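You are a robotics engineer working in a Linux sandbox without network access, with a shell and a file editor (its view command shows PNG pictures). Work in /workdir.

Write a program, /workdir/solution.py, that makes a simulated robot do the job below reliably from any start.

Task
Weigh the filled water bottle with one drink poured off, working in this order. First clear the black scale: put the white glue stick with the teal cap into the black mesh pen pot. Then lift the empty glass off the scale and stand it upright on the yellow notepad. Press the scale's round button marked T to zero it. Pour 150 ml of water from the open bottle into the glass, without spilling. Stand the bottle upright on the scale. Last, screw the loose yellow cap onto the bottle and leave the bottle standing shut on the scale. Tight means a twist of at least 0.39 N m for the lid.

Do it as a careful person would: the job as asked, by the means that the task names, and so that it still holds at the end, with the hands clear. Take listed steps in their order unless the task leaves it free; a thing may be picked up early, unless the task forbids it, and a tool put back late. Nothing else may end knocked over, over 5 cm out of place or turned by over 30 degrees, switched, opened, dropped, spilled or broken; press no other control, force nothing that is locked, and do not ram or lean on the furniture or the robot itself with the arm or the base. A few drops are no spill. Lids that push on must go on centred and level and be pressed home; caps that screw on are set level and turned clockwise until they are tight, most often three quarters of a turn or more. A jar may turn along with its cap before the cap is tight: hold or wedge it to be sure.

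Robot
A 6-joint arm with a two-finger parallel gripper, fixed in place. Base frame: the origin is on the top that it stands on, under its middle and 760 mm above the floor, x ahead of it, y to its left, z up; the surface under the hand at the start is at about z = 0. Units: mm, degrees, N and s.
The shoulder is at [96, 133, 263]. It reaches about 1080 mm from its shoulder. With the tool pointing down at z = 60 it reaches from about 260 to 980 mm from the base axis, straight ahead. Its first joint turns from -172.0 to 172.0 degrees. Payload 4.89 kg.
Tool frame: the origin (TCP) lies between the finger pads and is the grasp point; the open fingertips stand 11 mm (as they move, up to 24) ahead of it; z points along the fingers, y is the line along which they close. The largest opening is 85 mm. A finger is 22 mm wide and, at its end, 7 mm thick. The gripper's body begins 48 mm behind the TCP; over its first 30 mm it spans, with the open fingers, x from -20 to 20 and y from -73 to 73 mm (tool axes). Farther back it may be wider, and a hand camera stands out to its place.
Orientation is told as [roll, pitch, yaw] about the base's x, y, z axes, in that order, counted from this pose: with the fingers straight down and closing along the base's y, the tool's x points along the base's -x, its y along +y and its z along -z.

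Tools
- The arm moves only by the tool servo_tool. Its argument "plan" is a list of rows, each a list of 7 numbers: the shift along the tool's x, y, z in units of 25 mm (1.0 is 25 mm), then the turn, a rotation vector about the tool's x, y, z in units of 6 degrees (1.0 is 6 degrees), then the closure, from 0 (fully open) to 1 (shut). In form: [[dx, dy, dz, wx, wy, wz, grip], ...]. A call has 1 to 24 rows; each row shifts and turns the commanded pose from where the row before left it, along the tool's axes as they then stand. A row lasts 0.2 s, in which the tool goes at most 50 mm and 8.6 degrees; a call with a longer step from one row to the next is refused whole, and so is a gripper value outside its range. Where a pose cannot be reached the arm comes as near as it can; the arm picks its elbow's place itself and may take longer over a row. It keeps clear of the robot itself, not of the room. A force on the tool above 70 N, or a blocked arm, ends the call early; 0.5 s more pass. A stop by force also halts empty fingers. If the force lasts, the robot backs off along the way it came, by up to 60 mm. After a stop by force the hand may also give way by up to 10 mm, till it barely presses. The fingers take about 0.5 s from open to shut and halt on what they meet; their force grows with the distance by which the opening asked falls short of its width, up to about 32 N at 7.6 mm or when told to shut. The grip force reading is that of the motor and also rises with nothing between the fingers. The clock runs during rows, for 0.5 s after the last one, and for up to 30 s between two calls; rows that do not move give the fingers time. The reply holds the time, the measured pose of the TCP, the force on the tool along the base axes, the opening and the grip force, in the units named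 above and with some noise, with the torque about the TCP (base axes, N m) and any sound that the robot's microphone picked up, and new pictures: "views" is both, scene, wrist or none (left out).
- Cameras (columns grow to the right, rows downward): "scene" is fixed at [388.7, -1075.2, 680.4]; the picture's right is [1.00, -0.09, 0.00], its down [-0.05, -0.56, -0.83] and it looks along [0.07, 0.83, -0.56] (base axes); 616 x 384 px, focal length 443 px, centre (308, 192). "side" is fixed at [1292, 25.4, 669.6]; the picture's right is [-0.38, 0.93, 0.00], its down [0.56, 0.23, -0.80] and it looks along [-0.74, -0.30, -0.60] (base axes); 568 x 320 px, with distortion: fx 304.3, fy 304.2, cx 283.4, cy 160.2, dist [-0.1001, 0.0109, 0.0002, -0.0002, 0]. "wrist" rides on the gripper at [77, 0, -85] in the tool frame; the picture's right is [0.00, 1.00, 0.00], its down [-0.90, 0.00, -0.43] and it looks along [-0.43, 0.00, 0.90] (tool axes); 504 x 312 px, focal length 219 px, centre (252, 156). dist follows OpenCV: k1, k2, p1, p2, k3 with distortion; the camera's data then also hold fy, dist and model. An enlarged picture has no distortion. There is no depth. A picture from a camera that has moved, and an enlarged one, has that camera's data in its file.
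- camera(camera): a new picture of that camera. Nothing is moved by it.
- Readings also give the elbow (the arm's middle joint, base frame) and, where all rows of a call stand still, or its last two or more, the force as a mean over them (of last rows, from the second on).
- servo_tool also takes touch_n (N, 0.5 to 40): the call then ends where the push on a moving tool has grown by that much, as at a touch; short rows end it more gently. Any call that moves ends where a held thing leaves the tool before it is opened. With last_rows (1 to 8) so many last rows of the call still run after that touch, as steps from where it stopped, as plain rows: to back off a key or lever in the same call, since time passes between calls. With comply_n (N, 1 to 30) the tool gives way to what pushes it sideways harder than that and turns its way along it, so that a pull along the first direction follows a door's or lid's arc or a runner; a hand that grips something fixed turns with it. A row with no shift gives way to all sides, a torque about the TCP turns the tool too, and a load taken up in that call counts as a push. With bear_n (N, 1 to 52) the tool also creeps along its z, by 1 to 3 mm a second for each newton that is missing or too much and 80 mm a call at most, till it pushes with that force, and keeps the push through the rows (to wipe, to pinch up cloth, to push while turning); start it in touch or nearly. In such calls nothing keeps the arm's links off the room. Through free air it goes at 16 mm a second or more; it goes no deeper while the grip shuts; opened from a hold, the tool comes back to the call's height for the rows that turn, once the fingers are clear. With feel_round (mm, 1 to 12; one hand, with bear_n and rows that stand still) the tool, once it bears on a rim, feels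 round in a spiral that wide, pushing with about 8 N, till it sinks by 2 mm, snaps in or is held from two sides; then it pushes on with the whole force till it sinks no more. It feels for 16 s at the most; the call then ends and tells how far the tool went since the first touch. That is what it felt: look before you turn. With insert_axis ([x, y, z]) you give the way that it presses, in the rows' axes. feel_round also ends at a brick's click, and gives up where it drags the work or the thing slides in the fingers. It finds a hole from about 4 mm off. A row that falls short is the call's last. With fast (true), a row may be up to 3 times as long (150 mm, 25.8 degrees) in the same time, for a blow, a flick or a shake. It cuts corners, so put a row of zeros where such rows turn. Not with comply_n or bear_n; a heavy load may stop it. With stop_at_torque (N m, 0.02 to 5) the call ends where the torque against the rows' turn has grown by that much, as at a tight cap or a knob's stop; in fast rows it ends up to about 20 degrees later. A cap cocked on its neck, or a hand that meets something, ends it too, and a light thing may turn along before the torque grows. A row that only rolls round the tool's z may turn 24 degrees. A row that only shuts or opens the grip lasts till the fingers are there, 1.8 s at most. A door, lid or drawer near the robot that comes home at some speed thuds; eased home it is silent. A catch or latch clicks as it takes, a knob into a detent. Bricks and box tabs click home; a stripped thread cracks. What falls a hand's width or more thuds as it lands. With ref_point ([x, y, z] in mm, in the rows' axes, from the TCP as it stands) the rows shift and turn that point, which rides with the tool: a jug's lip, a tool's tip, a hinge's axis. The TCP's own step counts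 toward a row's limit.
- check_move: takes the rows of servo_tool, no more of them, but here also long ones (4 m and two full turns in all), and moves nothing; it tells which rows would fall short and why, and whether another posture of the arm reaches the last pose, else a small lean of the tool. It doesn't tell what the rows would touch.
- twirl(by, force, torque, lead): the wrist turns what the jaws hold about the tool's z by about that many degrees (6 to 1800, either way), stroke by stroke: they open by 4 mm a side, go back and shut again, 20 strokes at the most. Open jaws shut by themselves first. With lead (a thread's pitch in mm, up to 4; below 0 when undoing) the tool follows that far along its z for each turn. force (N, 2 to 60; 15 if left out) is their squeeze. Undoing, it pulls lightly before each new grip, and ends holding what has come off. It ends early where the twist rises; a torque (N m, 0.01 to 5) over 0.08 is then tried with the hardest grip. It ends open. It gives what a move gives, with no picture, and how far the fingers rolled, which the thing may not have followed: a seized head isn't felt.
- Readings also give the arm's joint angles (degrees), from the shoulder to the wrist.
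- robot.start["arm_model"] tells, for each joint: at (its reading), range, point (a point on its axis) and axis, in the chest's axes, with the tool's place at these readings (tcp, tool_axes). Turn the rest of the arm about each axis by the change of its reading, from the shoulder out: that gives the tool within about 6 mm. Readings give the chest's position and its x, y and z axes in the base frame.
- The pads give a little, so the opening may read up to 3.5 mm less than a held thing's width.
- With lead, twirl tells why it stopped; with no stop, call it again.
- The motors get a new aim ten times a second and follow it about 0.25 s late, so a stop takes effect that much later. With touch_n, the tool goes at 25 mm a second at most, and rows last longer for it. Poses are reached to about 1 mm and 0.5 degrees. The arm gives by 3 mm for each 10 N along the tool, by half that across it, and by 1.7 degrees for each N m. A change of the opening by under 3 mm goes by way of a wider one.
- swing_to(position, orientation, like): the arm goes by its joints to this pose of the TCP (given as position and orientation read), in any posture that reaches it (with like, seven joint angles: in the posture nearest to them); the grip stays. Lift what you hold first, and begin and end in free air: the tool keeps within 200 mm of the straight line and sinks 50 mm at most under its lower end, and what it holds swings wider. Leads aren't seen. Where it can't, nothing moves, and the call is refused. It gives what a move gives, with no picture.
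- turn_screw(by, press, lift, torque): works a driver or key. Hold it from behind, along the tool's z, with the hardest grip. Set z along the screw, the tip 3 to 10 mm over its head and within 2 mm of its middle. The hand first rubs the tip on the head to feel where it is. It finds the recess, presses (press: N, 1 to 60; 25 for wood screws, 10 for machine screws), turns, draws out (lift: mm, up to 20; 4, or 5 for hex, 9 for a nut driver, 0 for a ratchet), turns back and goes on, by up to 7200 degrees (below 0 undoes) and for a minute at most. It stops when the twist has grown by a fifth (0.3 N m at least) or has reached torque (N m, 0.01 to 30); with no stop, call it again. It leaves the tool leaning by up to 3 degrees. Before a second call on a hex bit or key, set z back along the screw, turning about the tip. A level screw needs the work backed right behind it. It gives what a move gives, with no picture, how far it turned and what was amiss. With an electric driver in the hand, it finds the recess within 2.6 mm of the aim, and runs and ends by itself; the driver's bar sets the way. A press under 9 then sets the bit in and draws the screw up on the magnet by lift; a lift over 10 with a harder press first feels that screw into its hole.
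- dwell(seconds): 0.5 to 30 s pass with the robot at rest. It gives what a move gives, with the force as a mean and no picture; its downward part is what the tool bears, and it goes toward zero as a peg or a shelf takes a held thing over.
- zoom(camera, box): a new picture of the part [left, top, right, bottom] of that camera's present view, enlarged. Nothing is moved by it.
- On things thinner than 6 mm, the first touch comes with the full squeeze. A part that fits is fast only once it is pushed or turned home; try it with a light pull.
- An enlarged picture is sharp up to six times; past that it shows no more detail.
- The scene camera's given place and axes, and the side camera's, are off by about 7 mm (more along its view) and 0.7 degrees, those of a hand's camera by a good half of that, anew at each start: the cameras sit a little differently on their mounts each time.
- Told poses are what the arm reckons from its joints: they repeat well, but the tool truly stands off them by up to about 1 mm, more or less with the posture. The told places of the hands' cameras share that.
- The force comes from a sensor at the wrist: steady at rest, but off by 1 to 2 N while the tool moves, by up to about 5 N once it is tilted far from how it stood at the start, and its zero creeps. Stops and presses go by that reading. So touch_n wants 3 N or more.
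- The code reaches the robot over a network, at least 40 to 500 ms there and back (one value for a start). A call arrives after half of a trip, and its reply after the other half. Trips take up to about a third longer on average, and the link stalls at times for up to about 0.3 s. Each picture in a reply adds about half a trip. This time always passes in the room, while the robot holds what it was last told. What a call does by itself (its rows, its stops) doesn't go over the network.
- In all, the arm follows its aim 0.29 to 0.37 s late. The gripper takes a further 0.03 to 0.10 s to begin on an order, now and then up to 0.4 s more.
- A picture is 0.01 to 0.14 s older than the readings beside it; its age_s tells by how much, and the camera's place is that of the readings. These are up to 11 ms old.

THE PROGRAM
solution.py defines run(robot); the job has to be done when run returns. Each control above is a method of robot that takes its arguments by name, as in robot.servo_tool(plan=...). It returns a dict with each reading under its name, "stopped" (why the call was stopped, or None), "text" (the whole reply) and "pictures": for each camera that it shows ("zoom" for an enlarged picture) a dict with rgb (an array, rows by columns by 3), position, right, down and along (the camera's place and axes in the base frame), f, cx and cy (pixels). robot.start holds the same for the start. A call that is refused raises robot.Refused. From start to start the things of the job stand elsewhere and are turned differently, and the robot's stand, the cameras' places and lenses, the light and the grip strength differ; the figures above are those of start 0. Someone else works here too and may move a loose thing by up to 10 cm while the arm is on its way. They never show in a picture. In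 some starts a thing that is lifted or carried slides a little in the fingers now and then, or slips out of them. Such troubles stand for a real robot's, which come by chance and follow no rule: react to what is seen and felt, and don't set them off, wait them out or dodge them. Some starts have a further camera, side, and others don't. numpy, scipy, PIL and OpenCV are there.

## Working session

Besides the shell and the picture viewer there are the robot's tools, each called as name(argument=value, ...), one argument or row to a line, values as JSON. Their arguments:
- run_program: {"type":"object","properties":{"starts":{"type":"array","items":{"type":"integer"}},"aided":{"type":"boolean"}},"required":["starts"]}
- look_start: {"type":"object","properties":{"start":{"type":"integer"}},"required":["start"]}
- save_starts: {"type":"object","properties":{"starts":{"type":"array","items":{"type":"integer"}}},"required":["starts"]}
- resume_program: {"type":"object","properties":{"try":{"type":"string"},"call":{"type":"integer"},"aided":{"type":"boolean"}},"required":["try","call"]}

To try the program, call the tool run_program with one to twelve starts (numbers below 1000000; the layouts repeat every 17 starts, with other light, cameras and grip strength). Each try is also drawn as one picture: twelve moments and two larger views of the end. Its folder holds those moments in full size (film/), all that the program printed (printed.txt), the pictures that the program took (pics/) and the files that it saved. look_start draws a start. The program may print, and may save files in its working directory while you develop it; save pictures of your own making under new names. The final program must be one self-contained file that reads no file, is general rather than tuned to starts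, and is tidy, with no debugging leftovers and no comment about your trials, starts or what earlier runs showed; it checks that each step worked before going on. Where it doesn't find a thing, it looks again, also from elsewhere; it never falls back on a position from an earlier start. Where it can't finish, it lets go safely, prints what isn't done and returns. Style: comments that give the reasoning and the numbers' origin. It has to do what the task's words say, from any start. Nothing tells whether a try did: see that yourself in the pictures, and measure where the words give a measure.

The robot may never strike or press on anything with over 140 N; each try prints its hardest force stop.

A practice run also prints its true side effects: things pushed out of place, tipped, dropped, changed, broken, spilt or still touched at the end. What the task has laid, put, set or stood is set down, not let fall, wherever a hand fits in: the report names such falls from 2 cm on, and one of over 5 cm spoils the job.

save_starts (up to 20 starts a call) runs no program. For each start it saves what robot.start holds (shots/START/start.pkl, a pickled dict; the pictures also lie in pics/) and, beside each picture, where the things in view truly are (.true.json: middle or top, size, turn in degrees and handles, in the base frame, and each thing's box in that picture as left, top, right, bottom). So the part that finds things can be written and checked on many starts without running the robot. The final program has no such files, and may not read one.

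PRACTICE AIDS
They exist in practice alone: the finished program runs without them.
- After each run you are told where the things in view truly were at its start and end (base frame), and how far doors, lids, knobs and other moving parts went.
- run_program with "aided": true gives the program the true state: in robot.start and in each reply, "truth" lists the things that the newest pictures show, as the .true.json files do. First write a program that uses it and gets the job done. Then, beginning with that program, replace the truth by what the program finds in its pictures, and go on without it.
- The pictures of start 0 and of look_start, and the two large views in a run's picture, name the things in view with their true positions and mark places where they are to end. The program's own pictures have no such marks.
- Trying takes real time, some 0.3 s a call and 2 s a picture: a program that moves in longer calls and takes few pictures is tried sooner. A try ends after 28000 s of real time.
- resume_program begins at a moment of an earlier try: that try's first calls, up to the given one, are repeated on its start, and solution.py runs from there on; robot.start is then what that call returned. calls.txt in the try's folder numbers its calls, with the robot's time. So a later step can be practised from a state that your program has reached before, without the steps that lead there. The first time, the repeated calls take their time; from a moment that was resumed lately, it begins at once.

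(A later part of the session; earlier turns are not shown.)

```bash
cd /workdir; ls; ls dev dev/src runs; wc -l dev/src/*; cat dev/src/10_geometry.py dev/src/15_things.py
```

```text
dev
mont.py
pics
plot.py
runs
shots
show_truth.py
solution.py
start0
v
dev:
base0.py
devlog.py
e1.py
e2.py
e3.py
e4.py
e5.py
e6.py
e7.py
e8.py
offl.py
pourlib.py
src
t1.py
t2.py
t3.py
t4.py
tri.py

dev/src:
10_geometry.py
15_things.py
20_kin.py
25_room.py
27_paths.py
28_ways.py
30_arm.py

runs:
002_start0
003_start0
003_start3
004_start6
005_start7
006_start7
007_start7
008_start7
009_start7
010_start7
   83 dev/src/10_geometry.py
   23 dev/src/15_things.py
   99 dev/src/20_kin.py
   48 dev/src/25_room.py
  125 dev/src/27_paths.py
  116 dev/src/28_ways.py
   92 dev/src/30_arm.py
  586 total
import itertools
import math
from collections import namedtuple

import cv2
import numpy as np
from scipy import ndimage, optimize
from scipy.spatial import cKDTree
from scipy.spatial.transform import Rotation

UP = np.array([0.0, 0.0, 1.0])
FINGERS_DOWN = np.diag([-1.0, 1.0, -1.0])  # tool axes at roll = pitch = yaw = 0


class Trouble(Exception):
    """A step could not be done; the text says why."""


# --------------------------------------------------------------------------
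# Geometry. A pose is (position, axes); a path is (positions, axes) as arrays.
# --------------------------------------------------------------------------

def turn(axis, degrees):
    axis = np.asarray(axis, float)
    return Rotation.from_rotvec(axis / np.linalg.norm(axis) * math.radians(degrees)).as_matrix()


def heading(degrees):
    return np.array([math.cos(math.radians(degrees)), math.sin(math.radians(degrees)), 0.0])


def bearing(vector):
    return math.degrees(math.atan2(vector[1], vector[0]))


def wrap(degrees):
    return (degrees + 180.0) % 360.0 - 180.0


def at_height(point, z):
    return np.array([point[0], point[1], z], float)


def apart(a, b):
    """Horizontal distance."""
    return math.hypot(a[0] - b[0], a[1] - b[1])


def tool_axes(azimuth, lean, camera_on_top=False):
    """Fingers leaning `lean` degrees from straight down towards `azimuth`, closing level."""
    axes = turn(UP, azimuth) @ turn([0, 1, 0], -lean) @ FINGERS_DOWN
    return axes @ turn(UP, 180) if camera_on_top else axes


def straight(start, end, step=12.0):
    """Path along a straight line, turning the short way, sampled every `step` mm or 3 degrees."""
    spin = Rotation.from_matrix(start[1].T @ end[1]).as_rotvec()
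    count = max(np.linalg.norm(end[0] - start[0]) / step, np.degrees(np.linalg.norm(spin)) / 3)
    share = np.linspace(0, 1, int(count) + 2)[:, None]
    return (start[0] + share * (end[0] - start[0]),
            start[1] @ Rotation.from_rotvec(share * spin).as_matrix())


def chain(*paths):
    return np.concatenate([p[0] for p in paths]), np.concatenate([p[1] for p in paths])


def through(*poses):
    return chain(*[straight(a, b) for a, b in zip(poses, poses[1:])])


def backwards(path):
    return path[0][::-1], path[1][::-1]


def pose_of(path, index):
    return path[0][index], path[1][index]


def shifted(pose, by):
    return pose[0] + by, pose[1]


# --------------------------------------------------------------------------
# The things of the job: their make, in mm. Where they are comes from pictures alone.
# Each is given by its foot, the middle of its underside.
# --------------------------------------------------------------------------

STICK_RADIUS, STICK_HEIGHT, STICK_CAP = 12.3, 97.0, 42.0
POT_RADIUS, POT_HEIGHT, POT_FLOOR = 40.0, 98.0, 4.0
GLASS_RADIUS, GLASS_HEIGHT = 39.0, 92.0
PAD_SIZE, PAD_HEIGHT = (105.0, 148.0), 8.0
SCALE_SIZE, SCALE_HEIGHT = (170.0, 220.0), 18.0
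# Places on the scale, from its middle: to the right and away from someone who reads it.
PAN, BUTTON, DISPLAY = (0.0, 18.0), (55.0, -86.0), (-10.0, -86.0)
BUTTON_HEIGHT, BUTTON_TRAVEL = 21.0, 2.0
CAP_RADIUS, CAP_HEIGHT = 16.0, 13.0
BOTTLE_HEIGHT, LIP_RADIUS = 213.0, 13.0
COLLAR_RADIUS, COLLAR_HEIGHT = 15.5, 200.0  # the yellow ring under the thread
BOTTLE_OUTLINE = np.array([(0, 32), (140, 32), (190, 16.5), (202, 16.5), (203, 14), (213, 14)])

# Upright cylinders (radius, height) that enclose each thing, for the collision tests.
BULK = {"stick": [(13, STICK_HEIGHT)], "pot": [(41, POT_HEIGHT + 4)], "cap": [(17, CAP_HEIGHT)],
        "glass": [(41, GLASS_HEIGHT)], "bottle": [(33, 165), (22, 190), (18, BOTTLE_HEIGHT + 4)]}
```

```bash
cd /workdir; cat dev/src/20_kin.py dev/src/25_room.py dev/src/27_paths.py
```

```text
# --------------------------------------------------------------------------
# The arm's kinematics and shape. Lengths are those of robot.start["arm_model"].
# Joints: base, shoulder, elbow, wrist 1, wrist 2, wrist 3, in degrees as read.
# --------------------------------------------------------------------------

SHOULDER = np.array([60.0, 0.0, 263.0])  # where the first two axes cross
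UPPER_ARM, FOREARM, WRIST_SIDE, WRIST_LINK, HAND = 425.0, 392.0, 134.0, 100.0, 242.0
# The model's ranges, a few degrees short of each end, and short of the stretched elbow.
JOINT_LOW = np.array([-165.0, -90.0, 10.0, -60.0, -165.0, -171.0])
JOINT_HIGH = np.array([165.0, 107.0, 158.0, 268.0, 165.0, 171.0])
WRIST_LOCK = 0.25  # sine of wrist 2 below which wrists 1 and 3 line up and would spin


def arm_frames(joints):
    """Points and directions of the links for an array of joint sets."""
    q1, q2, q3, q4, q5, q6 = np.radians(np.atleast_2d(joints)).T[:, :, None]
    out = np.hstack([np.cos(q1), np.sin(q1), 0 * q1])
    left = np.cross(UP, out)

    def in_plane(angle):
        return out * np.sin(angle) + UP * np.cos(angle)

    elbow = SHOULDER + UPPER_ARM * in_plane(q2)
    wrist1 = elbow + FOREARM * in_plane(q2 + q3)
    link = in_plane(q2 + q3 - q4 + np.pi / 2)
    z = in_plane(q2 + q3 - q4 + np.pi) * np.sin(q5) + left * np.cos(q5)
    x = -link * np.cos(q6) - np.cross(z, link) * np.sin(q6)
    tcp = wrist1 + WRIST_SIDE * left + WRIST_LINK * link + HAND * z
    return dict(left=left, elbow=elbow, wrist1=wrist1, link=link, tcp=tcp,
                axes=np.stack([x, np.cross(z, x), z], axis=2))


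def solve_joints(path, flipped):
    """Joint sets (elbow up) along a path, or None if the arm cannot follow it smoothly.

    With the wrist as at the start the arm reaches farthest with the fingers down. Flipped,
    wrist 1 is above the hand, so the hand can lie level close to the desk.
    """
    tcp, axes = np.reshape(path[0], (-1, 3)), np.reshape(path[1], (-1, 3, 3))
    x, z = axes[:, :, 0], axes[:, :, 2]
    centre = tcp - HAND * z - SHOULDER
    radius = np.hypot(centre[:, 0], centre[:, 1])
    if radius.min() < WRIST_SIDE + 40:
        return None
    q1 = np.arctan2(centre[:, 1], centre[:, 0]) - np.arcsin(WRIST_SIDE / radius)
    out = np.stack([np.cos(q1), np.sin(q1), 0 * q1], axis=1)
    sign = -1.0 if flipped else 1.0
    q5 = sign * np.arccos(np.clip(np.sum(z * np.cross(UP, out), axis=1), -1, 1))
    pitch = np.arctan2(-sign * z[:, 2], sign * np.sum(z * out, axis=1))
    link = out * np.sin(pitch)[:, None] + UP * np.cos(pitch)[:, None]
    wrist1 = centre - WRIST_LINK * link
    ahead, high = np.sum(wrist1 * out, axis=1), wrist1[:, 2]
    bend = (ahead ** 2 + high ** 2 - UPPER_ARM ** 2 - FOREARM ** 2) / (2 * UPPER_ARM * FOREARM)
    if np.abs(bend).max() > 1 or np.abs(np.sin(q5)).min() < WRIST_LOCK:
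        return None
    q3 = np.arccos(bend)
    q2 = np.arctan2(ahead, high) - np.arctan2(FOREARM * np.sin(q3), UPPER_ARM + FOREARM * bend)
    q6 = np.arctan2(-np.sum(x * np.cross(z, link), axis=1), -np.sum(x * link, axis=1))
    joints = np.degrees(np.stack([q1, q2, q3, q2 + q3 + np.pi / 2 - pitch, q5, q6], axis=1))
    joints[:, 3] = (joints[:, 3] + 76) % 360 - 76  # the gap in its range lies at -76
    jumps = len(joints) > 1 and np.abs(np.diff(joints, axis=0)).max() > 25
    return None if jumps or (joints < JOINT_LOW).any() or (joints > JOINT_HIGH).any() else joints


def fingertip(opening):
    """How far the tips stand ahead of the TCP: they swing on 57 mm links, from 11 to 24 mm."""
    return math.sqrt(57.0 ** 2 - (opening / 2 - 6) ** 2) - 33.3


WRIST_BALLS, BODY_BALLS = 7, 11  # how many of the balls below stand for the wrist, the hand's body


def hand_balls(opening):
    """Balls (x, y, z, radius; tool axes) round the gripper, its camera and the last link."""
    tip, half = fingertip(opening), opening / 2
    balls = [(83, 0, -95, 21), (55, 0, -108, 13), (-42, 0, -100, 20), (-42, 0, -122, 20),
             (0, 0, -70, 25)] + [(0, 0, z, 43) for z in range(-108, -270, -32)]
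    for side in (-1, 1):
        balls += [(5, side * (half + 3), tip - 6, 7), (-5, side * (half + 3), tip - 6, 7),
                  (0, side * (half + 5), tip - 20, 12), (0, side * (half + 8), tip - 38, 15),
                  (0, side * (half / 2 + 31), tip - 60, 20), (0, side * 50, -72, 24)]
    return np.array(balls, float)


def arm_balls(joints, carried):
    """Centres (set, ball, 3) and radii of the arm's links and of balls that ride on the tool."""
    f = arm_frames(joints)
    side = f["wrist1"] + WRIST_SIDE * f["left"]
    links = [(SHOULDER + (f["elbow"] - SHOULDER) * s + 138 * f["left"], 64) for s in (.5, .75)]
    links += [(f["elbow"] + s * f["left"], 72) for s in (0, 70, 140)]
    links += [(f["elbow"] + (f["wrist1"] - f["elbow"]) * s, 54) for s in np.arange(1, 8) / 8]
    links += [(f["elbow"] + (f["wrist1"] - f["elbow"]) * 1.04, 58)]
    links += [(f["wrist1"] + s * f["left"], 52) for s in (-20, 30, 80)]
    links += [(side + s * f["link"], 50) for s in (-20, 20, 60)]
    riding = f["tcp"][:, None] + np.einsum("nij,mj->nmi", f["axes"], carried[:, :3])
    return (np.concatenate([np.stack([c for c, _ in links], axis=1), riding], axis=1),
            np.concatenate([[r for _, r in links], carried[:, 3]]))


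class Room:
    """Where things stand, and how closely a planned path passes them."""

    # The robot's own column and the mast on its stand, as (x, y, radius, top), and the stand.
    FIXED = [(60, 0, 85, 330), (-81, -160, 45, 1500)]
    STAND_MIDDLE, STAND_HALF = np.array([15.0, -22.0, 50.0]), np.array([150.0, 170.0, 50.0])

    def __init__(self):
        self.feet = {}       # thing -> its foot
        self.clutter = None  # search tree of points on everything else that stands up

    def gaps(self, centres, radii, ignore):
        """Distance of each ball from the nearest obstacle above the desk."""
        box = np.abs(centres - self.STAND_MIDDLE) - self.STAND_HALF
        gap = np.linalg.norm(np.maximum(box, 0), axis=-1) + np.minimum(box.max(axis=-1), 0)
        standing = [(foot[0], foot[1], radius, foot[2] + height)
                    for name, foot in self.feet.items() if name not in ignore
                    for radius, height in BULK.get(name, ())]
        for x, y, radius, top in standing + self.FIXED:
            side = np.hypot(centres[..., 0] - x, centres[..., 1] - y) - radius
            over = centres[..., 2] - top
            gap = np.minimum(gap, np.hypot(np.maximum(side, 0), np.maximum(over, 0))
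                             + np.minimum(np.maximum(side, over), 0))
        if self.clutter is not None:
            gap = np.minimum(gap, self.clutter.query(centres, distance_upper_bound=115)[0])
        return gap - radii

    def clearance(self, path, flipped, opening, load=(), ignore=()):
        """Least gap along a path in mm; minus infinity if the arm cannot follow it.

        `load` holds balls round a carried thing. Only the links and the gripper's body are
        tested against the desk itself, since fingers and load are meant to go down to it.
        """
        joints = solve_joints(path, flipped)
        if joints is None:
            return -math.inf
        carried = np.vstack([hand_balls(opening), np.reshape(load, (-1, 4))])
        centres, radii = arm_balls(joints, carried)
        links = len(radii) - len(carried)
        body = slice(0, links + BODY_BALLS)
        arm = slice(0, links - WRIST_BALLS)
        front = np.r_[links:links + BODY_BALLS - 4, links + BODY_BALLS:len(radii)]
        itself = (np.linalg.norm(centres[:, arm, None] - centres[:, None, front], axis=-1)
                  - radii[arm, None] - radii[front])
        return min(self.gaps(centres[:, 2:], radii[2:], ignore).min(),
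                   (centres[:, body, 2] - radii[body]).min(), itself.min() + 10)


# --------------------------------------------------------------------------
# Planning
# --------------------------------------------------------------------------

AMPLE = 35.0  # a gap in mm beyond which more room is worth nothing
TIGHT = 3.0   # the least gap that is driven at all; the balls are already generous

# How a thing is held: the tool's lean and roll, the wrist's posture, the distance from the
# thing's top down to the grasp, and a price in mm of clearance for awkward holds.
Hold = namedtuple("Hold", "lean camera_on_top flipped depth price")
# One stop of the hand: it comes in at `entry`, works at `work` and goes on from `exit`.
Visit = namedtuple("Visit", "entry work exit path detail")
# A kind of stop: ways(hold, axes) lists its visits; the rest is for the collision test.
Stage = namedtuple("Stage", "ways opening loaded ignore")


def joint_path(start, end):
    frames = arm_frames(np.linspace(start, end, int(np.abs(end - start).max() / 2) + 2))
    return frames["tcp"], frames["axes"]


def level_path(start, end, long_way):
    """Path that turns the tool about the vertical only, the wrist circling the robot's column."""
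    ends = np.array([p - HAND * axes[:, 2] - SHOULDER for p, axes in (start, end)])
    swing = wrap(bearing(ends[1]) - bearing(ends[0]))
    spin = wrap(bearing((end[1] @ start[1].T)[:, 0]) - swing)
    spin += swing - (math.copysign(360, spin) if long_way else 0)
    share = np.linspace(0, 1, int(max(np.linalg.norm(ends[1] - ends[0]) / 12, abs(spin) / 2)) + 2)
    radius = np.interp(share, [0, 1], np.hypot(ends[:, 0], ends[:, 1]))
    angle = np.radians(bearing(ends[0]) + swing * share)
    centre = np.stack([radius * np.cos(angle), radius * np.sin(angle),
                       np.interp(share, [0, 1], ends[:, 2])], axis=1)
    axes = Rotation.from_rotvec(np.outer(share * spin, UP), degrees=True).as_matrix() @ start[1]
    return centre + SHOULDER + HAND * axes[:, :, 2], axes


def best_route(room, start, end, flipped, opening, load=(), ignore=()):
    """The lowest of a few up, across and down routes that is clear: (clearance, path).

    With a load the tool keeps its lean, so that the load stays upright.
    """
    best = (-math.inf, None)
    for height in (0, 150, 200, 260, 320, 380, 440, 520):
        a, b = [(at_height(p, max(p[2], height)), axes) for p, axes in (start, end)]
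        if height and a[0][2] == start[0][2] and b[0][2] == end[0][2]:
            continue
        if len(load):
            crossings = [level_path(a, b, long_way) for long_way in (False, True)]
        else:
            joints = [solve_joints(pose, flipped) for pose in (a, b)]
            if joints[0] is None or joints[1] is None:
                continue
            crossings = [joint_path(joints[0][0], joints[1][0])]
        for crossing in crossings:
            path = chain(straight(start, a), crossing, straight(b, end))
            gap = room.clearance(path, flipped, opening, load, ignore)
            if gap > best[0] + 2:  # a higher route has to be worth it
                best = (gap, path)
        if best[0] >= AMPLE:
            break
    return best


def ranked_visits(room, hold, stage, load):
    """The best ways to make one stop, from all round: [(score, visit)], best first."""
    found = []
    for azimuth in range(-180, 180, 10):
        axes = tool_axes(azimuth, hold.lean, hold.camera_on_top)
        for visit in stage.ways(hold, axes):
            joints = solve_joints(visit.work, hold.flipped)
            if joints is None:
                continue
            gap = room.clearance(visit.path, hold.flipped, stage.opening,
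                                 load if stage.loaded else (), stage.ignore)
            # Among clear ways prefer a square wrist, far from its lock and its ends.
            strain = 3 * abs(math.cos(math.radians(joints[0, 4]))) + abs(joints[0, 5]) / 90
            if gap > TIGHT:
                found.append((min(gap, AMPLE) - strain, visit))
    return sorted(found, key=lambda entry: -entry[0])[:6]


def plan_transfer(room, name, holds, stages, load_of, start=None):
    """Choose a hold and a visit for each stage so that the worst gap is as wide as it can be.

    `start` is the pose from which the thing is already being carried. Returns (hold, visits),
    or None if nothing is clear.
    """
    best_score, best = -math.inf, None
    for hold in sorted(holds, key=lambda h: h.price):
        if best_score >= AMPLE - 4 - hold.price:
            break
        load, options, legs = load_of(hold), [], {}
        for stage in stages:
            options.append(ranked_visits(room, hold, stage, load) if all(options) else [])
        combinations = sorted(itertools.product(*options), key=lambda c: (
            -min(score for score, _ in c), -sum(score for score, _ in c)))
        for combination in combinations[:40]:
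            score = min(score for score, _ in combination) - hold.price
            visits = [visit for _, visit in combination]
            exits = [start] + [visit.exit for visit in visits]
            for leave, visit, stage in zip(exits, visits, stages):
                if leave is not None and score > best_score:
                    key = (id(leave), id(visit))
                    if key not in legs:
                        legs[key] = best_route(room, leave, visit.entry, hold.flipped,
                                               stage.opening, load, (name,))[0]
                    score = min(score, legs[key] - hold.price if legs[key] > TIGHT else -math.inf)
            if score > best_score + 1:
                best_score, best = score, (hold, visits)
    NOTE('plan', name, round(best_score, 1), best and best[0], best and [(round(bearing(v.work[1][:, 1]) + (90 if best[0].camera_on_top else -90)), v.detail) for v in best[1]])
    return best


def upright_load(hold, balls):
    """Balls round an upright thing, given as (depth below its top, radius), in tool axes."""
    down = tool_axes(0, hold.lean, hold.camera_on_top).T @ -UP
    return np.array([[*(down * (depth - hold.depth)), radius] for depth, radius in balls])


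def from_above(work, rise):
    """A visit that goes straight down to `work` and straight up again."""
    above = shifted(work, rise * UP)
    return Visit(above, work, above, straight(above, work), None)
```

```bash
cd /workdir; cat dev/src/28_ways.py dev/src/30_arm.py dev/devlog.py dev/offl.py dev/t4.py
```

```text
# ---- the glue stick ----

STICK_PAST = 11.5  # the stick is held this far ahead of the TCP, 12 mm behind the fingertips
STICK_OPENING = 52.0
# A far pot is reached only with a leaning hand. The more it leans, the nearer to its top the
# stick must be held, or the fingers would meet the pot's rim before the stick is down.
STICK_HOLDS = [Hold(lean, on_top, False, depth, lean / 6 + (2 if on_top == (lean < 40) else 0))
               for lean, depth in ((0, 10), (15, 10), (30, 10), (45, 4), (55, 2), (63, 2))
               for on_top in (False, True)]


def stick_load(hold):
    return upright_load(hold, [(depth, 15) for depth in (12, 36, 60, 84)]) + [0, 0, STICK_PAST, 0]


def stick_pose(foot, hold, axes):
    return foot + (STICK_HEIGHT - hold.depth) * UP - STICK_PAST * axes[:, 2], axes


def take_stick(foot):
    return Stage(lambda hold, axes: [from_above(stick_pose(foot, hold, axes), 70)],
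                 STICK_OPENING, False, ("stick",))


def put_stick(pot):
    def ways(hold, axes):
        # With a far pot, 8 mm off its middle towards the robot gains reach and still fits.
        nearer = 8 * heading(bearing(axes[:, 2])) if hold.lean > 40 else 0
        return [from_above(stick_pose(pot + POT_FLOOR * UP - nearer, hold, axes), POT_HEIGHT + 35)]
    return Stage(ways, 36.0, False, ("stick", "pot"))


# ---- the glass ----

GLASS_HOLDS = [Hold(lean, False, False, 14.0, lean / 6) for lean in (0, 15, 28, 40)]


def glass_load(hold):
    return upright_load(hold, [(20, 44), (60, 44)])


def glass_stage(foot):
    def ways(hold, axes):
        return [from_above((foot + (GLASS_HEIGHT - hold.depth) * UP, axes), 60)]
    return Stage(ways, 85.0, False, ("glass",))


# ---- the bottle ----

# Held from the side on its label, a little above its centre of mass. A hand that dips by 10 to
# 20 degrees keeps the wrist over the things on the desk; with more, the palm would touch.
BOTTLE_HOLDS = [Hold(lean, True, flipped, 110.0, price + (0 if flipped else 2))
                for lean, price in ((70, 0), (80, 3)) for flipped in (True, False)]
POUR_TILT = 85.3


def bottle_load(hold):
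    return upright_load(hold, [(13, 18), (41, 25), (73, 34), (113, 34), (153, 34), (188, 36)])


def beside_bottle(foot, hold, axes):
    """The grasp of a standing bottle, the pose before it and the pose with the bottle lifted."""
    grasp = (foot + (BOTTLE_HEIGHT - hold.depth) * UP, axes)
    return grasp, shifted(grasp, 20 * UP - 75 * axes[:, 2]), shifted(grasp, 50 * UP)


def take_bottle(foot):
    def ways(hold, axes):
        grasp, before, lifted = beside_bottle(foot, hold, axes)
        return [Visit(before, grasp, lifted,
                      through(shifted(before, 110 * UP), before, grasp, lifted), None)]
    return Stage(ways, 85.0, False, ("bottle",))


def put_bottle(foot):
    def ways(hold, axes):
        grasp, before, lifted = beside_bottle(foot, hold, axes)
        return [Visit(lifted, grasp, before,
                      through(lifted, grasp, before, shifted(before, 110 * UP)), None)]
    return Stage(ways, 85.0, False, ("bottle",))


def pour_path(glass, toward, axes, lip, tilts):
    """Poses that tip the bottle towards `toward`, its lip as low over the glass as is safe.

    `lip` is the way from the TCP to the middle of the mouth while the bottle is upright. The
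    lip ends 12 mm short of the glass's middle, since the stream leaps forward. The bottle's
    outline stays 14 mm from the rim and 45 mm over the desk, and it starts beside the glass.
    """
    ahead, tilts = heading(toward), np.asarray(tilts, float)
    sin, cos = np.sin(np.radians(tilts))[:, None], np.cos(np.radians(tilts))[:, None]
    short = 12 + 70 * np.clip(1 - tilts[:, None] / 65, 0, 1) ** 1.5
    height = np.linspace(0, BOTTLE_HEIGHT, 72)
    along, out = height - BOTTLE_HEIGHT, np.interp(height, *BOTTLE_OUTLINE.T) - LIP_RADIUS
    outside = np.maximum(short - along * sin - out * cos - GLASS_RADIUS, 0)
    floor = np.where(outside < 14, glass[2] + GLASS_HEIGHT
                     + np.sqrt(np.maximum(14 ** 2 - outside ** 2, 0)), 45.0)
    edge = at_height(glass, 0) - short * ahead + np.outer((floor - along * cos + out * sin).max(1), UP)
    tipped = Rotation.from_rotvec(np.outer(tilts, np.cross(UP, ahead)), degrees=True).as_matrix()
    return edge - tipped @ (lip + LIP_RADIUS * ahead), tipped @ axes


def tilt_range(start, end):
    return np.linspace(start, end, int(abs(end - start) / 2.5) + 2)


def pour_stage(glass):
    def ways(hold, axes):
        # Tipping to either side puts one finger under the bottle, so it cannot pivot in the grip.
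        for side in (-90, 90):
            toward = bearing(axes[:, 2]) + side
            path = pour_path(glass, toward, axes, hold.depth * UP, tilt_range(0, POUR_TILT + 4))
            yield Visit(pose_of(path, 0), pose_of(path, -1), pose_of(path, 0), path, toward)
    return Stage(ways, 60.0, True, ("bottle", "glass"))


# --------------------------------------------------------------------------
# Moving the arm
# --------------------------------------------------------------------------

class Dropped(Trouble):
    """The thing in the fingers has left them."""


class Arm:
    """The robot's controls in terms of poses and paths in the base frame."""

    def __init__(self, robot):
        self.robot = robot
        self.reading = robot.start
        self.grip = max(0.0, 1 - self.width / 85.0)  # the closure last asked for
        self.holding = False

    @property
    def pose(self):
        spin = Rotation.from_euler("xyz", self.reading["orientation"], degrees=True)
        return np.array(self.reading["position"], float), spin.as_matrix() @ FINGERS_DOWN

    @property
    def joints(self):
        return np.delete(self.reading["joint angles"], 2)  # the third entry is a dummy

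    @property
    def flipped(self):
        return self.joints[4] < 0

    @property
    def width(self):
        return self.reading["width"]

    def call(self, control, **arguments):
        self.reading = getattr(self.robot, control)(**arguments)
        LOG(control, {k: v for k, v in arguments.items() if k != 'plan'}, len(arguments.get('plan', [])), self.reading)
        return self.reading["stopped"]

    def rows(self, poses):
        """servo_tool rows that lead from the present pose through the given ones."""
        plan, (position, axes) = [], self.pose
        for next_position, next_axes in zip(*poses):
            spin = Rotation.from_matrix(axes.T @ next_axes).as_rotvec(degrees=True)
            plan.append([*(axes.T @ (next_position - position) / 25), *(spin / 6), self.grip])
            position, axes = next_position, next_axes
        return np.array(plan).tolist()

    def follow(self, path, speed=200.0, spin=36.0, **options):
        """Run along a path at up to `speed` mm/s and `spin` degrees/s; returns why it stopped.

        Each call eases in and out, so that carried things do not swing or slosh.
        """
        positions, axes = path
        turns = Rotation.from_matrix(axes[:-1].transpose(0, 2, 1) @ axes[1:]).as_rotvec()
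        cost = np.maximum(np.linalg.norm(np.diff(positions, axis=0), axis=1) / speed,
                          np.degrees(np.linalg.norm(turns, axis=1)) / spin) / 0.2 + 1e-6
        rows_needed = np.concatenate([[0], np.cumsum(cost)])
        calls = math.ceil(rows_needed[-1] / 20)
        length = rows_needed[-1] / calls
        count = math.ceil(length) + 3
        pace = np.minimum(np.minimum(np.arange(count), np.arange(count)[::-1]) + 1, 4)
        for part in range(calls):
            marks = (part + np.cumsum(pace) / pace.sum()) * length
            where = np.interp(marks, rows_needed, np.arange(len(positions)))
            index = np.minimum(where.astype(int), len(turns) - 1)
            share = (where - index)[:, None]
            stopped = self.call("servo_tool", plan=self.rows((
                positions[index] + share * (positions[index + 1] - positions[index]),
                axes[index] @ Rotation.from_rotvec(share * turns[index]).as_matrix())), **options)
            if stopped:
                return stopped
        return None

    def move(self, pose, **options):
        return self.follow(straight(self.pose, pose), **options)

    def set_opening(self, opening):
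        self.grip = float(np.clip(1 - opening / 85.5, 0, 1))
        self.call("servo_tool", plan=[[0, 0, 0, 0, 0, 0, self.grip]])
        return self.width

    def force(self, seconds=0.5):
        self.call("dwell", seconds=seconds)
        return np.array(self.reading["mean force"])

    def swing(self, pose, joints):
        angles = Rotation.from_matrix(pose[1] @ FINGERS_DOWN).as_euler("xyz", degrees=True)
        return self.call("swing_to", position=pose[0].tolist(), orientation=angles.tolist(),
                         like=np.insert(joints, 2, 0.0).tolist())


import pickle as _pickle
_logf = open('log.txt', 'w')
TRUTH = {}
SHOTS = []
def LOG(control, args, n, r):
    for t in r.get('truth') or []: TRUTH[t['name']] = t
    extra = [l[:150] for l in r['text'].split('\n') if l.split(':')[0] not in ('time_s','position','orientation','ft_force','moment','width','grip_force','joint angles','elbow','chest position','chest axes','mean force',"joints allow a turn about the tool's z of", 'hardest press of base, trunk or arm so far', 'stops so far')]
    _count[0] += 1
    j = lambda v: ','.join('%g' % x for x in v) if v is not None else ''
    print(_count[0], r.get('time_s'), {'servo_tool': 'sv', 'dwell': 'dw'}.get(control, control), ' '.join('%s=%s' % kv for kv in args.items() if kv[0] not in ('seconds', 'position', 'orientation', 'like', 'ref_point', 'insert_axis')), n or '', 'p', j(r.get('position')), 'o', j(r.get('orientation')), 'F', j(r.get('mean force', r.get('ft_force'))), 'M', j(r.get('moment')), 'w', r.get('width'), r.get('grip_force'), *(['|'] + extra if extra else []), file=_logf, flush=True)
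_count = [0]
def NOTE(*a):
    print('#', *[np.round(x, 1).tolist() if isinstance(x, np.ndarray) else x for x in a], file=_logf, flush=True)
def dev_project(pic, P):
    d = np.asarray(P, float) - pic['position']; z = d @ pic['along']
    return np.array([pic['cx'] + pic['f'] * (d @ pic['right']) / z, pic['cy'] + pic['f'] * (d @ pic['down']) / z])
def dev_shot(arm, cam='wrist', P=None, half=100, tag=''):
    robot = arm.robot
    if P is None:
        r = robot.camera(camera=cam); pic = r['pictures'][cam]
    else:
        if cam == 'wrist':
            p, R = arm.pose
            ref = dict(position=p + R @ [77, 0, -85], right=R[:, 1], down=R @ [-.903, 0, -.429], along=R @ [-.429, 0, .903], f=218.9, cx=252, cy=156)
        else: ref = arm.start_pics[cam]
        c = dev_project(ref, P); h = half * ref['f'] / np.linalg.norm(np.asarray(P) - ref['position'])
        W, H = 2 * ref['cx'], 2 * ref['cy']
        c = np.clip(c, [5, 5], [W - 5, H - 5])
        r = robot.zoom(camera=cam, box=[float(max(0, c[0] - h)), float(max(0, c[1] - h)), float(min(W, c[0] + h)), float(min(H, c[1] + h))]); pic = r['pictures']['zoom']
    _count[0] += 1
    for t in r.get('truth') or []: TRUTH[t['name']] = t
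    SHOTS.append(dict(pic=pic, pose=arm.pose, tag=tag, cam=cam, truth=dict(TRUTH)))
    cv2.imwrite('s%02d_%s.png' % (len(SHOTS), tag), pic['rgb'][:, :, ::-1])
    return pic
def dev_save(): _pickle.dump(SHOTS, open('shots.pkl', 'wb'))
def TP(name): return np.array(TRUTH[name].get('centre', TRUTH[name].get('top')), float)
import json,time,glob,pickle
def NOTE(*a): print('   #',*a)
def LOG(*a): pass
exec(''.join(open(f).read() for f in sorted(glob.glob('/workdir/dev/src/[12]*.py'))))
def truth(s):
    return {t['name']:np.array(t.get('centre',t.get('top')),float) for c in ('scene','side','wrist') for t in json.load(open(f'/workdir/shots/{s}/pics/000_{c}.true.json'))['things']}
def true_clutter(off):
    lamp=np.array([942,-25,346])+off
    pts=[lamp+np.array([r*math.cos(a),r*math.sin(a),h]) for a in np.arange(0,6.3,.2) for r,h in ((80,-40),(80,0),(60,40),(40,100))]
    for (x,y,r,top) in [(465,-120,25,70),(460,-190,25,70),(1162,-73,45,290)]:
        pts+=[off+[x+r*math.cos(a),y+r*math.sin(a),z] for a in np.arange(0,6.3,.5) for z in np.linspace(20,top,8)]
    return cKDTree(pts)
exec(open('offl.py').read())
for s in range(17):
    T=truth(s); off=T['kitchen scale pan']-[650,-347,18]
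    room=Room(); room.clutter=true_clutter(off)
    F=room.feet=dict(bottle=at_height(T['water bottle'],0),pot=at_height(T['empty pen pot'],0),glass=at_height(T['tumbler'],18),stick=at_height(T['glue stick'],18),cap=np.array([280,-340,0])+off)
    pad=at_height(T['small notepad'],8); print(s); t=time.time()
    plan_transfer(room,'stick',STICK_HOLDS,[take_stick(F['stick']),put_stick(F['pot'])],stick_load); del F['stick']
    plan_transfer(room,'glass',GLASS_HOLDS,[glass_stage(F['glass']),glass_stage(pad)],glass_load); F['glass']=pad
    plan_transfer(room,'bottle',BOTTLE_HOLDS,[take_bottle(F['bottle']),pour_stage(pad),put_bottle(T['kitchen scale pan'])],bottle_load)
    print('   t',round(time.time()-t,1))
```

```bash
cd /workdir; cat solution.py | sed -n '/^def run/,$p' | head -80; echo ------; cat dev/e6.py | sed -n '/^def run/,$p' | head -80; ls runs/009_start7 runs/009_start7/pics | head -40; cat shots/0/pics/000_scene.true.json | head -c 2500
```

```text
def run(robot):
    arm = Arm(robot); room = Room(); _count[0] = 106; arm.grip = 1.0
    arm.start_pics = {'scene': dev_shot(arm, 'scene', tag='sc')}
    g = np.array([870., -133, 100]); pan = np.array([650., -347, 18])
    room.things = dict(pot=[(924, -375, 41, 102)], glass=[(870, -133, 40, 100)])
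    lean = 70; R = tool_axes(-30, lean, True); load = bottle_load(R)
    def tilt():
        a = arm.pose[1] @ R.T @ UP
        return math.degrees(math.atan2(a @ heading(60), a[2]))
    put = side_grasp(pan, -40, lean)[1]
    def weigh(tag):
        go(arm, room, shifted(put, 10 * UP), True, load, speed=150, spin=25)
        arm.move(shifted(put, -5 * UP), speed=8, touch_n=3); arm.set_opening(86); arm.force(5)
        dev_shot(arm, 'scene', pan + [0, -100, 0], 60, tag); NOTE(TRUTH['water bottle'])
        arm.move(put, speed=10); arm.set_opening(0); arm.move(shifted(put, 30 * UP), speed=60)
    weigh('w0')
    for t, hold in ((78, 8), (81, 8), (83, 8), (84.5, 8), (84.5, 25), (86, 8)):
        go(arm, room, pour_pose(g, 60, R, 0), True, load, speed=150, spin=25)
        arm.follow(pour_path(g, 60, R, 0, 70), spin=20)
        arm.follow(pour_path(g, 60, R, 70, t), spin=3)
        arm.force(hold); th = tilt(); NOTE('TILT', t, hold, round(th, 2))
        arm.follow(pour_path(g, 60, R, t, 0), spin=20)
        weigh('t%.2f_h%d' % (th, hold))
    dev_save()
------
def run(robot):
    arm = Arm(robot); room = Room(); _count[0] = 194
    arm.start_pics = {'scene': dev_shot(arm, 'scene', tag='sc')}
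    b = np.array([650.5, -347.5, 18])
    arm.call('servo_tool', plan=[[0, 0, -0.12, 0, 0, 0, 1]]); arm.set_opening(44)
    arm.call('servo_tool', plan=[[0, 0, 0, 0, 0, -3, arm.grip]] * 14); arm.force(1)
    arm.move((at_height(b, 247.5), arm.pose[1]), speed=10); arm.set_opening(0); arm.force(1)
    dev_shot(arm, 'wrist', tag='regrip'); tr('lid', 'water bottle')
    for f in (20, 30, 40, 52):
        arm.call('servo_tool', plan=[[0, 0, 0, 0, 0, 0, 1]] * 8, bear_n=f)
        for i in range(2):
            arm.call('servo_tool', plan=[[0, 0, 0, 0, 0, 0.5, 1]] * 8, bear_n=f)
            arm.force(0.5)
            tr('lid', 'water bottle')
        dev_shot(arm, 'wrist', tag='t%d' % f)
    dev_shot(arm, 'scene', b + 213 * UP, 45, 'end')
    arm.call('servo_tool', plan=[[0, 0, -0.1, 0, 0, 0, 1]] * 6); arm.force(1); arm.set_opening(50); arm.force(1);  tr('lid', 'water bottle')
    arm.move(shifted(arm.pose, 60 * UP)); dev_shot(arm, 'scene', b + 213 * UP, 45, 'end'); tr('lid', 'water bottle')
    dev_save()
runs/009_start7:
calls.txt
film
film.png
log.txt
pics
printed.txt
s01_sc.png
s02_regrip.png
s03_t30.png
s04_t52.png
s05_end.png
s06_end.png
shots.pkl
solution.py

runs/009_start7/pics:
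283_zoom.json
283_zoom.png
284_scene.json
284_scene.png
292_wrist.json
292_wrist.png
299_wrist.json
299_wrist.png
305_wrist.json
305_wrist.png
313_zoom.json
313_zoom.png
317_zoom.json
317_zoom.png
{"time_s": 0.0, "things": [{"name": "glue stick", "centre": [608.0, -277.0, 67.0], "size": [25.0, 24.0, 97.0], "yaw": 17.0, "tilt": 0, "foot_top_z": [18.0, 115.0], "box": [369, 198, 383, 237]}, {"name": "empty pen pot", "centre": [916.0, -439.0, 49.0], "size": [80.0, 80.0, 98.0], "yaw": -174.0, "tilt": 0, "foot_top_z": [0.0, 98.0], "box": [509, 233, 565, 294]}, {"name": "tumbler", "centre": [679.0, -415.0, 64.0], "size": [80.0, 78.0, 92.0], "yaw": -112.0, "tilt": 0, "foot_top_z": [18.0, 110.0], "box": [403, 227, 446, 284]}, {"name": "small notepad", "centre": [880.0, -228.0, 4.0], "size": [105.0, 148.0, 8.0], "yaw": 179.0, "tilt": 0, "foot_top_z": [0.0, 8.0], "box": [446, 202, 508, 241]}, {"name": "kitchen scale tare button", "centre": [705.0, -451.0, 19.0], "handles": [[705.0, -451.0, 21.0]], "moves": "slides", "axis": [0.0, 0.0, -1.0], "now": -0.0, "shut_open": [0.0, 2.0], "box": [432, 280, 441, 287]}, {"name": "water bottle", "centre": [192.0, -394.0, 107.0], "size": [64.0, 64.0, 213.0], "yaw": 92.0, "tilt": 0, "foot_top_z": [0.0, 213.0], "box": [165, 199, 206, 295]}, {"name": "kitchen scale pan", "top": [650.0, -347.0, 18.0], "size": [146.0, 140.0], "yaw": 0.0}, {"name": "purple flower stamp", "centre": [421.0, -8.0, 26.0], "size": [26.0, 25.0, 40.0], "yaw": 75.0, "tilt": 0, "foot_top_z": [6.0, 46.0], "box": [286, 168, 295, 182]}, {"name": "blue moon stamp", "centre": [369.0, 8.0, 26.0], "size": [26.0, 25.0, 40.0], "yaw": 50.0, "tilt": 0, "foot_top_z": [6.0, 46.0], "box": [268, 166, 277, 180]}, {"name": "orange sun stamp", "centre": [317.0, -8.0, 26.0], "size": [26.0, 25.0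, 40.0], "yaw": 25.0, "tilt": 0, "foot_top_z": [6.0, 46.0], "box": [249, 169, 259, 183]}, {"name": "thank you stamp", "centre": [465.0, -120.0, 35.0], "size": [52.0, 26.0, 69.0], "yaw": -27.0, "tilt": 0, "foot_top_z": [0.0, 69.0], "box": [298, 182, 319, 208]}, {"name": "stamp tray", "centre": [370.0, 0.0, 9.0], "size": [270.0, 100.0, 18.0], "yaw": 0.0, "tilt": 0, "foot_top_z": [0.0, 18.0], "box": [224, 166, 321, 193]}, {"name": "yellow star stamp", "centre": [265.0, 8.0, 26.0], "size": [26.0, 25.0, 40.0], "yaw": 0.0, "tilt": 0, "foot_top_z": [6.0, 46.0], "box": [231, 167, 241, 181]}]}
```

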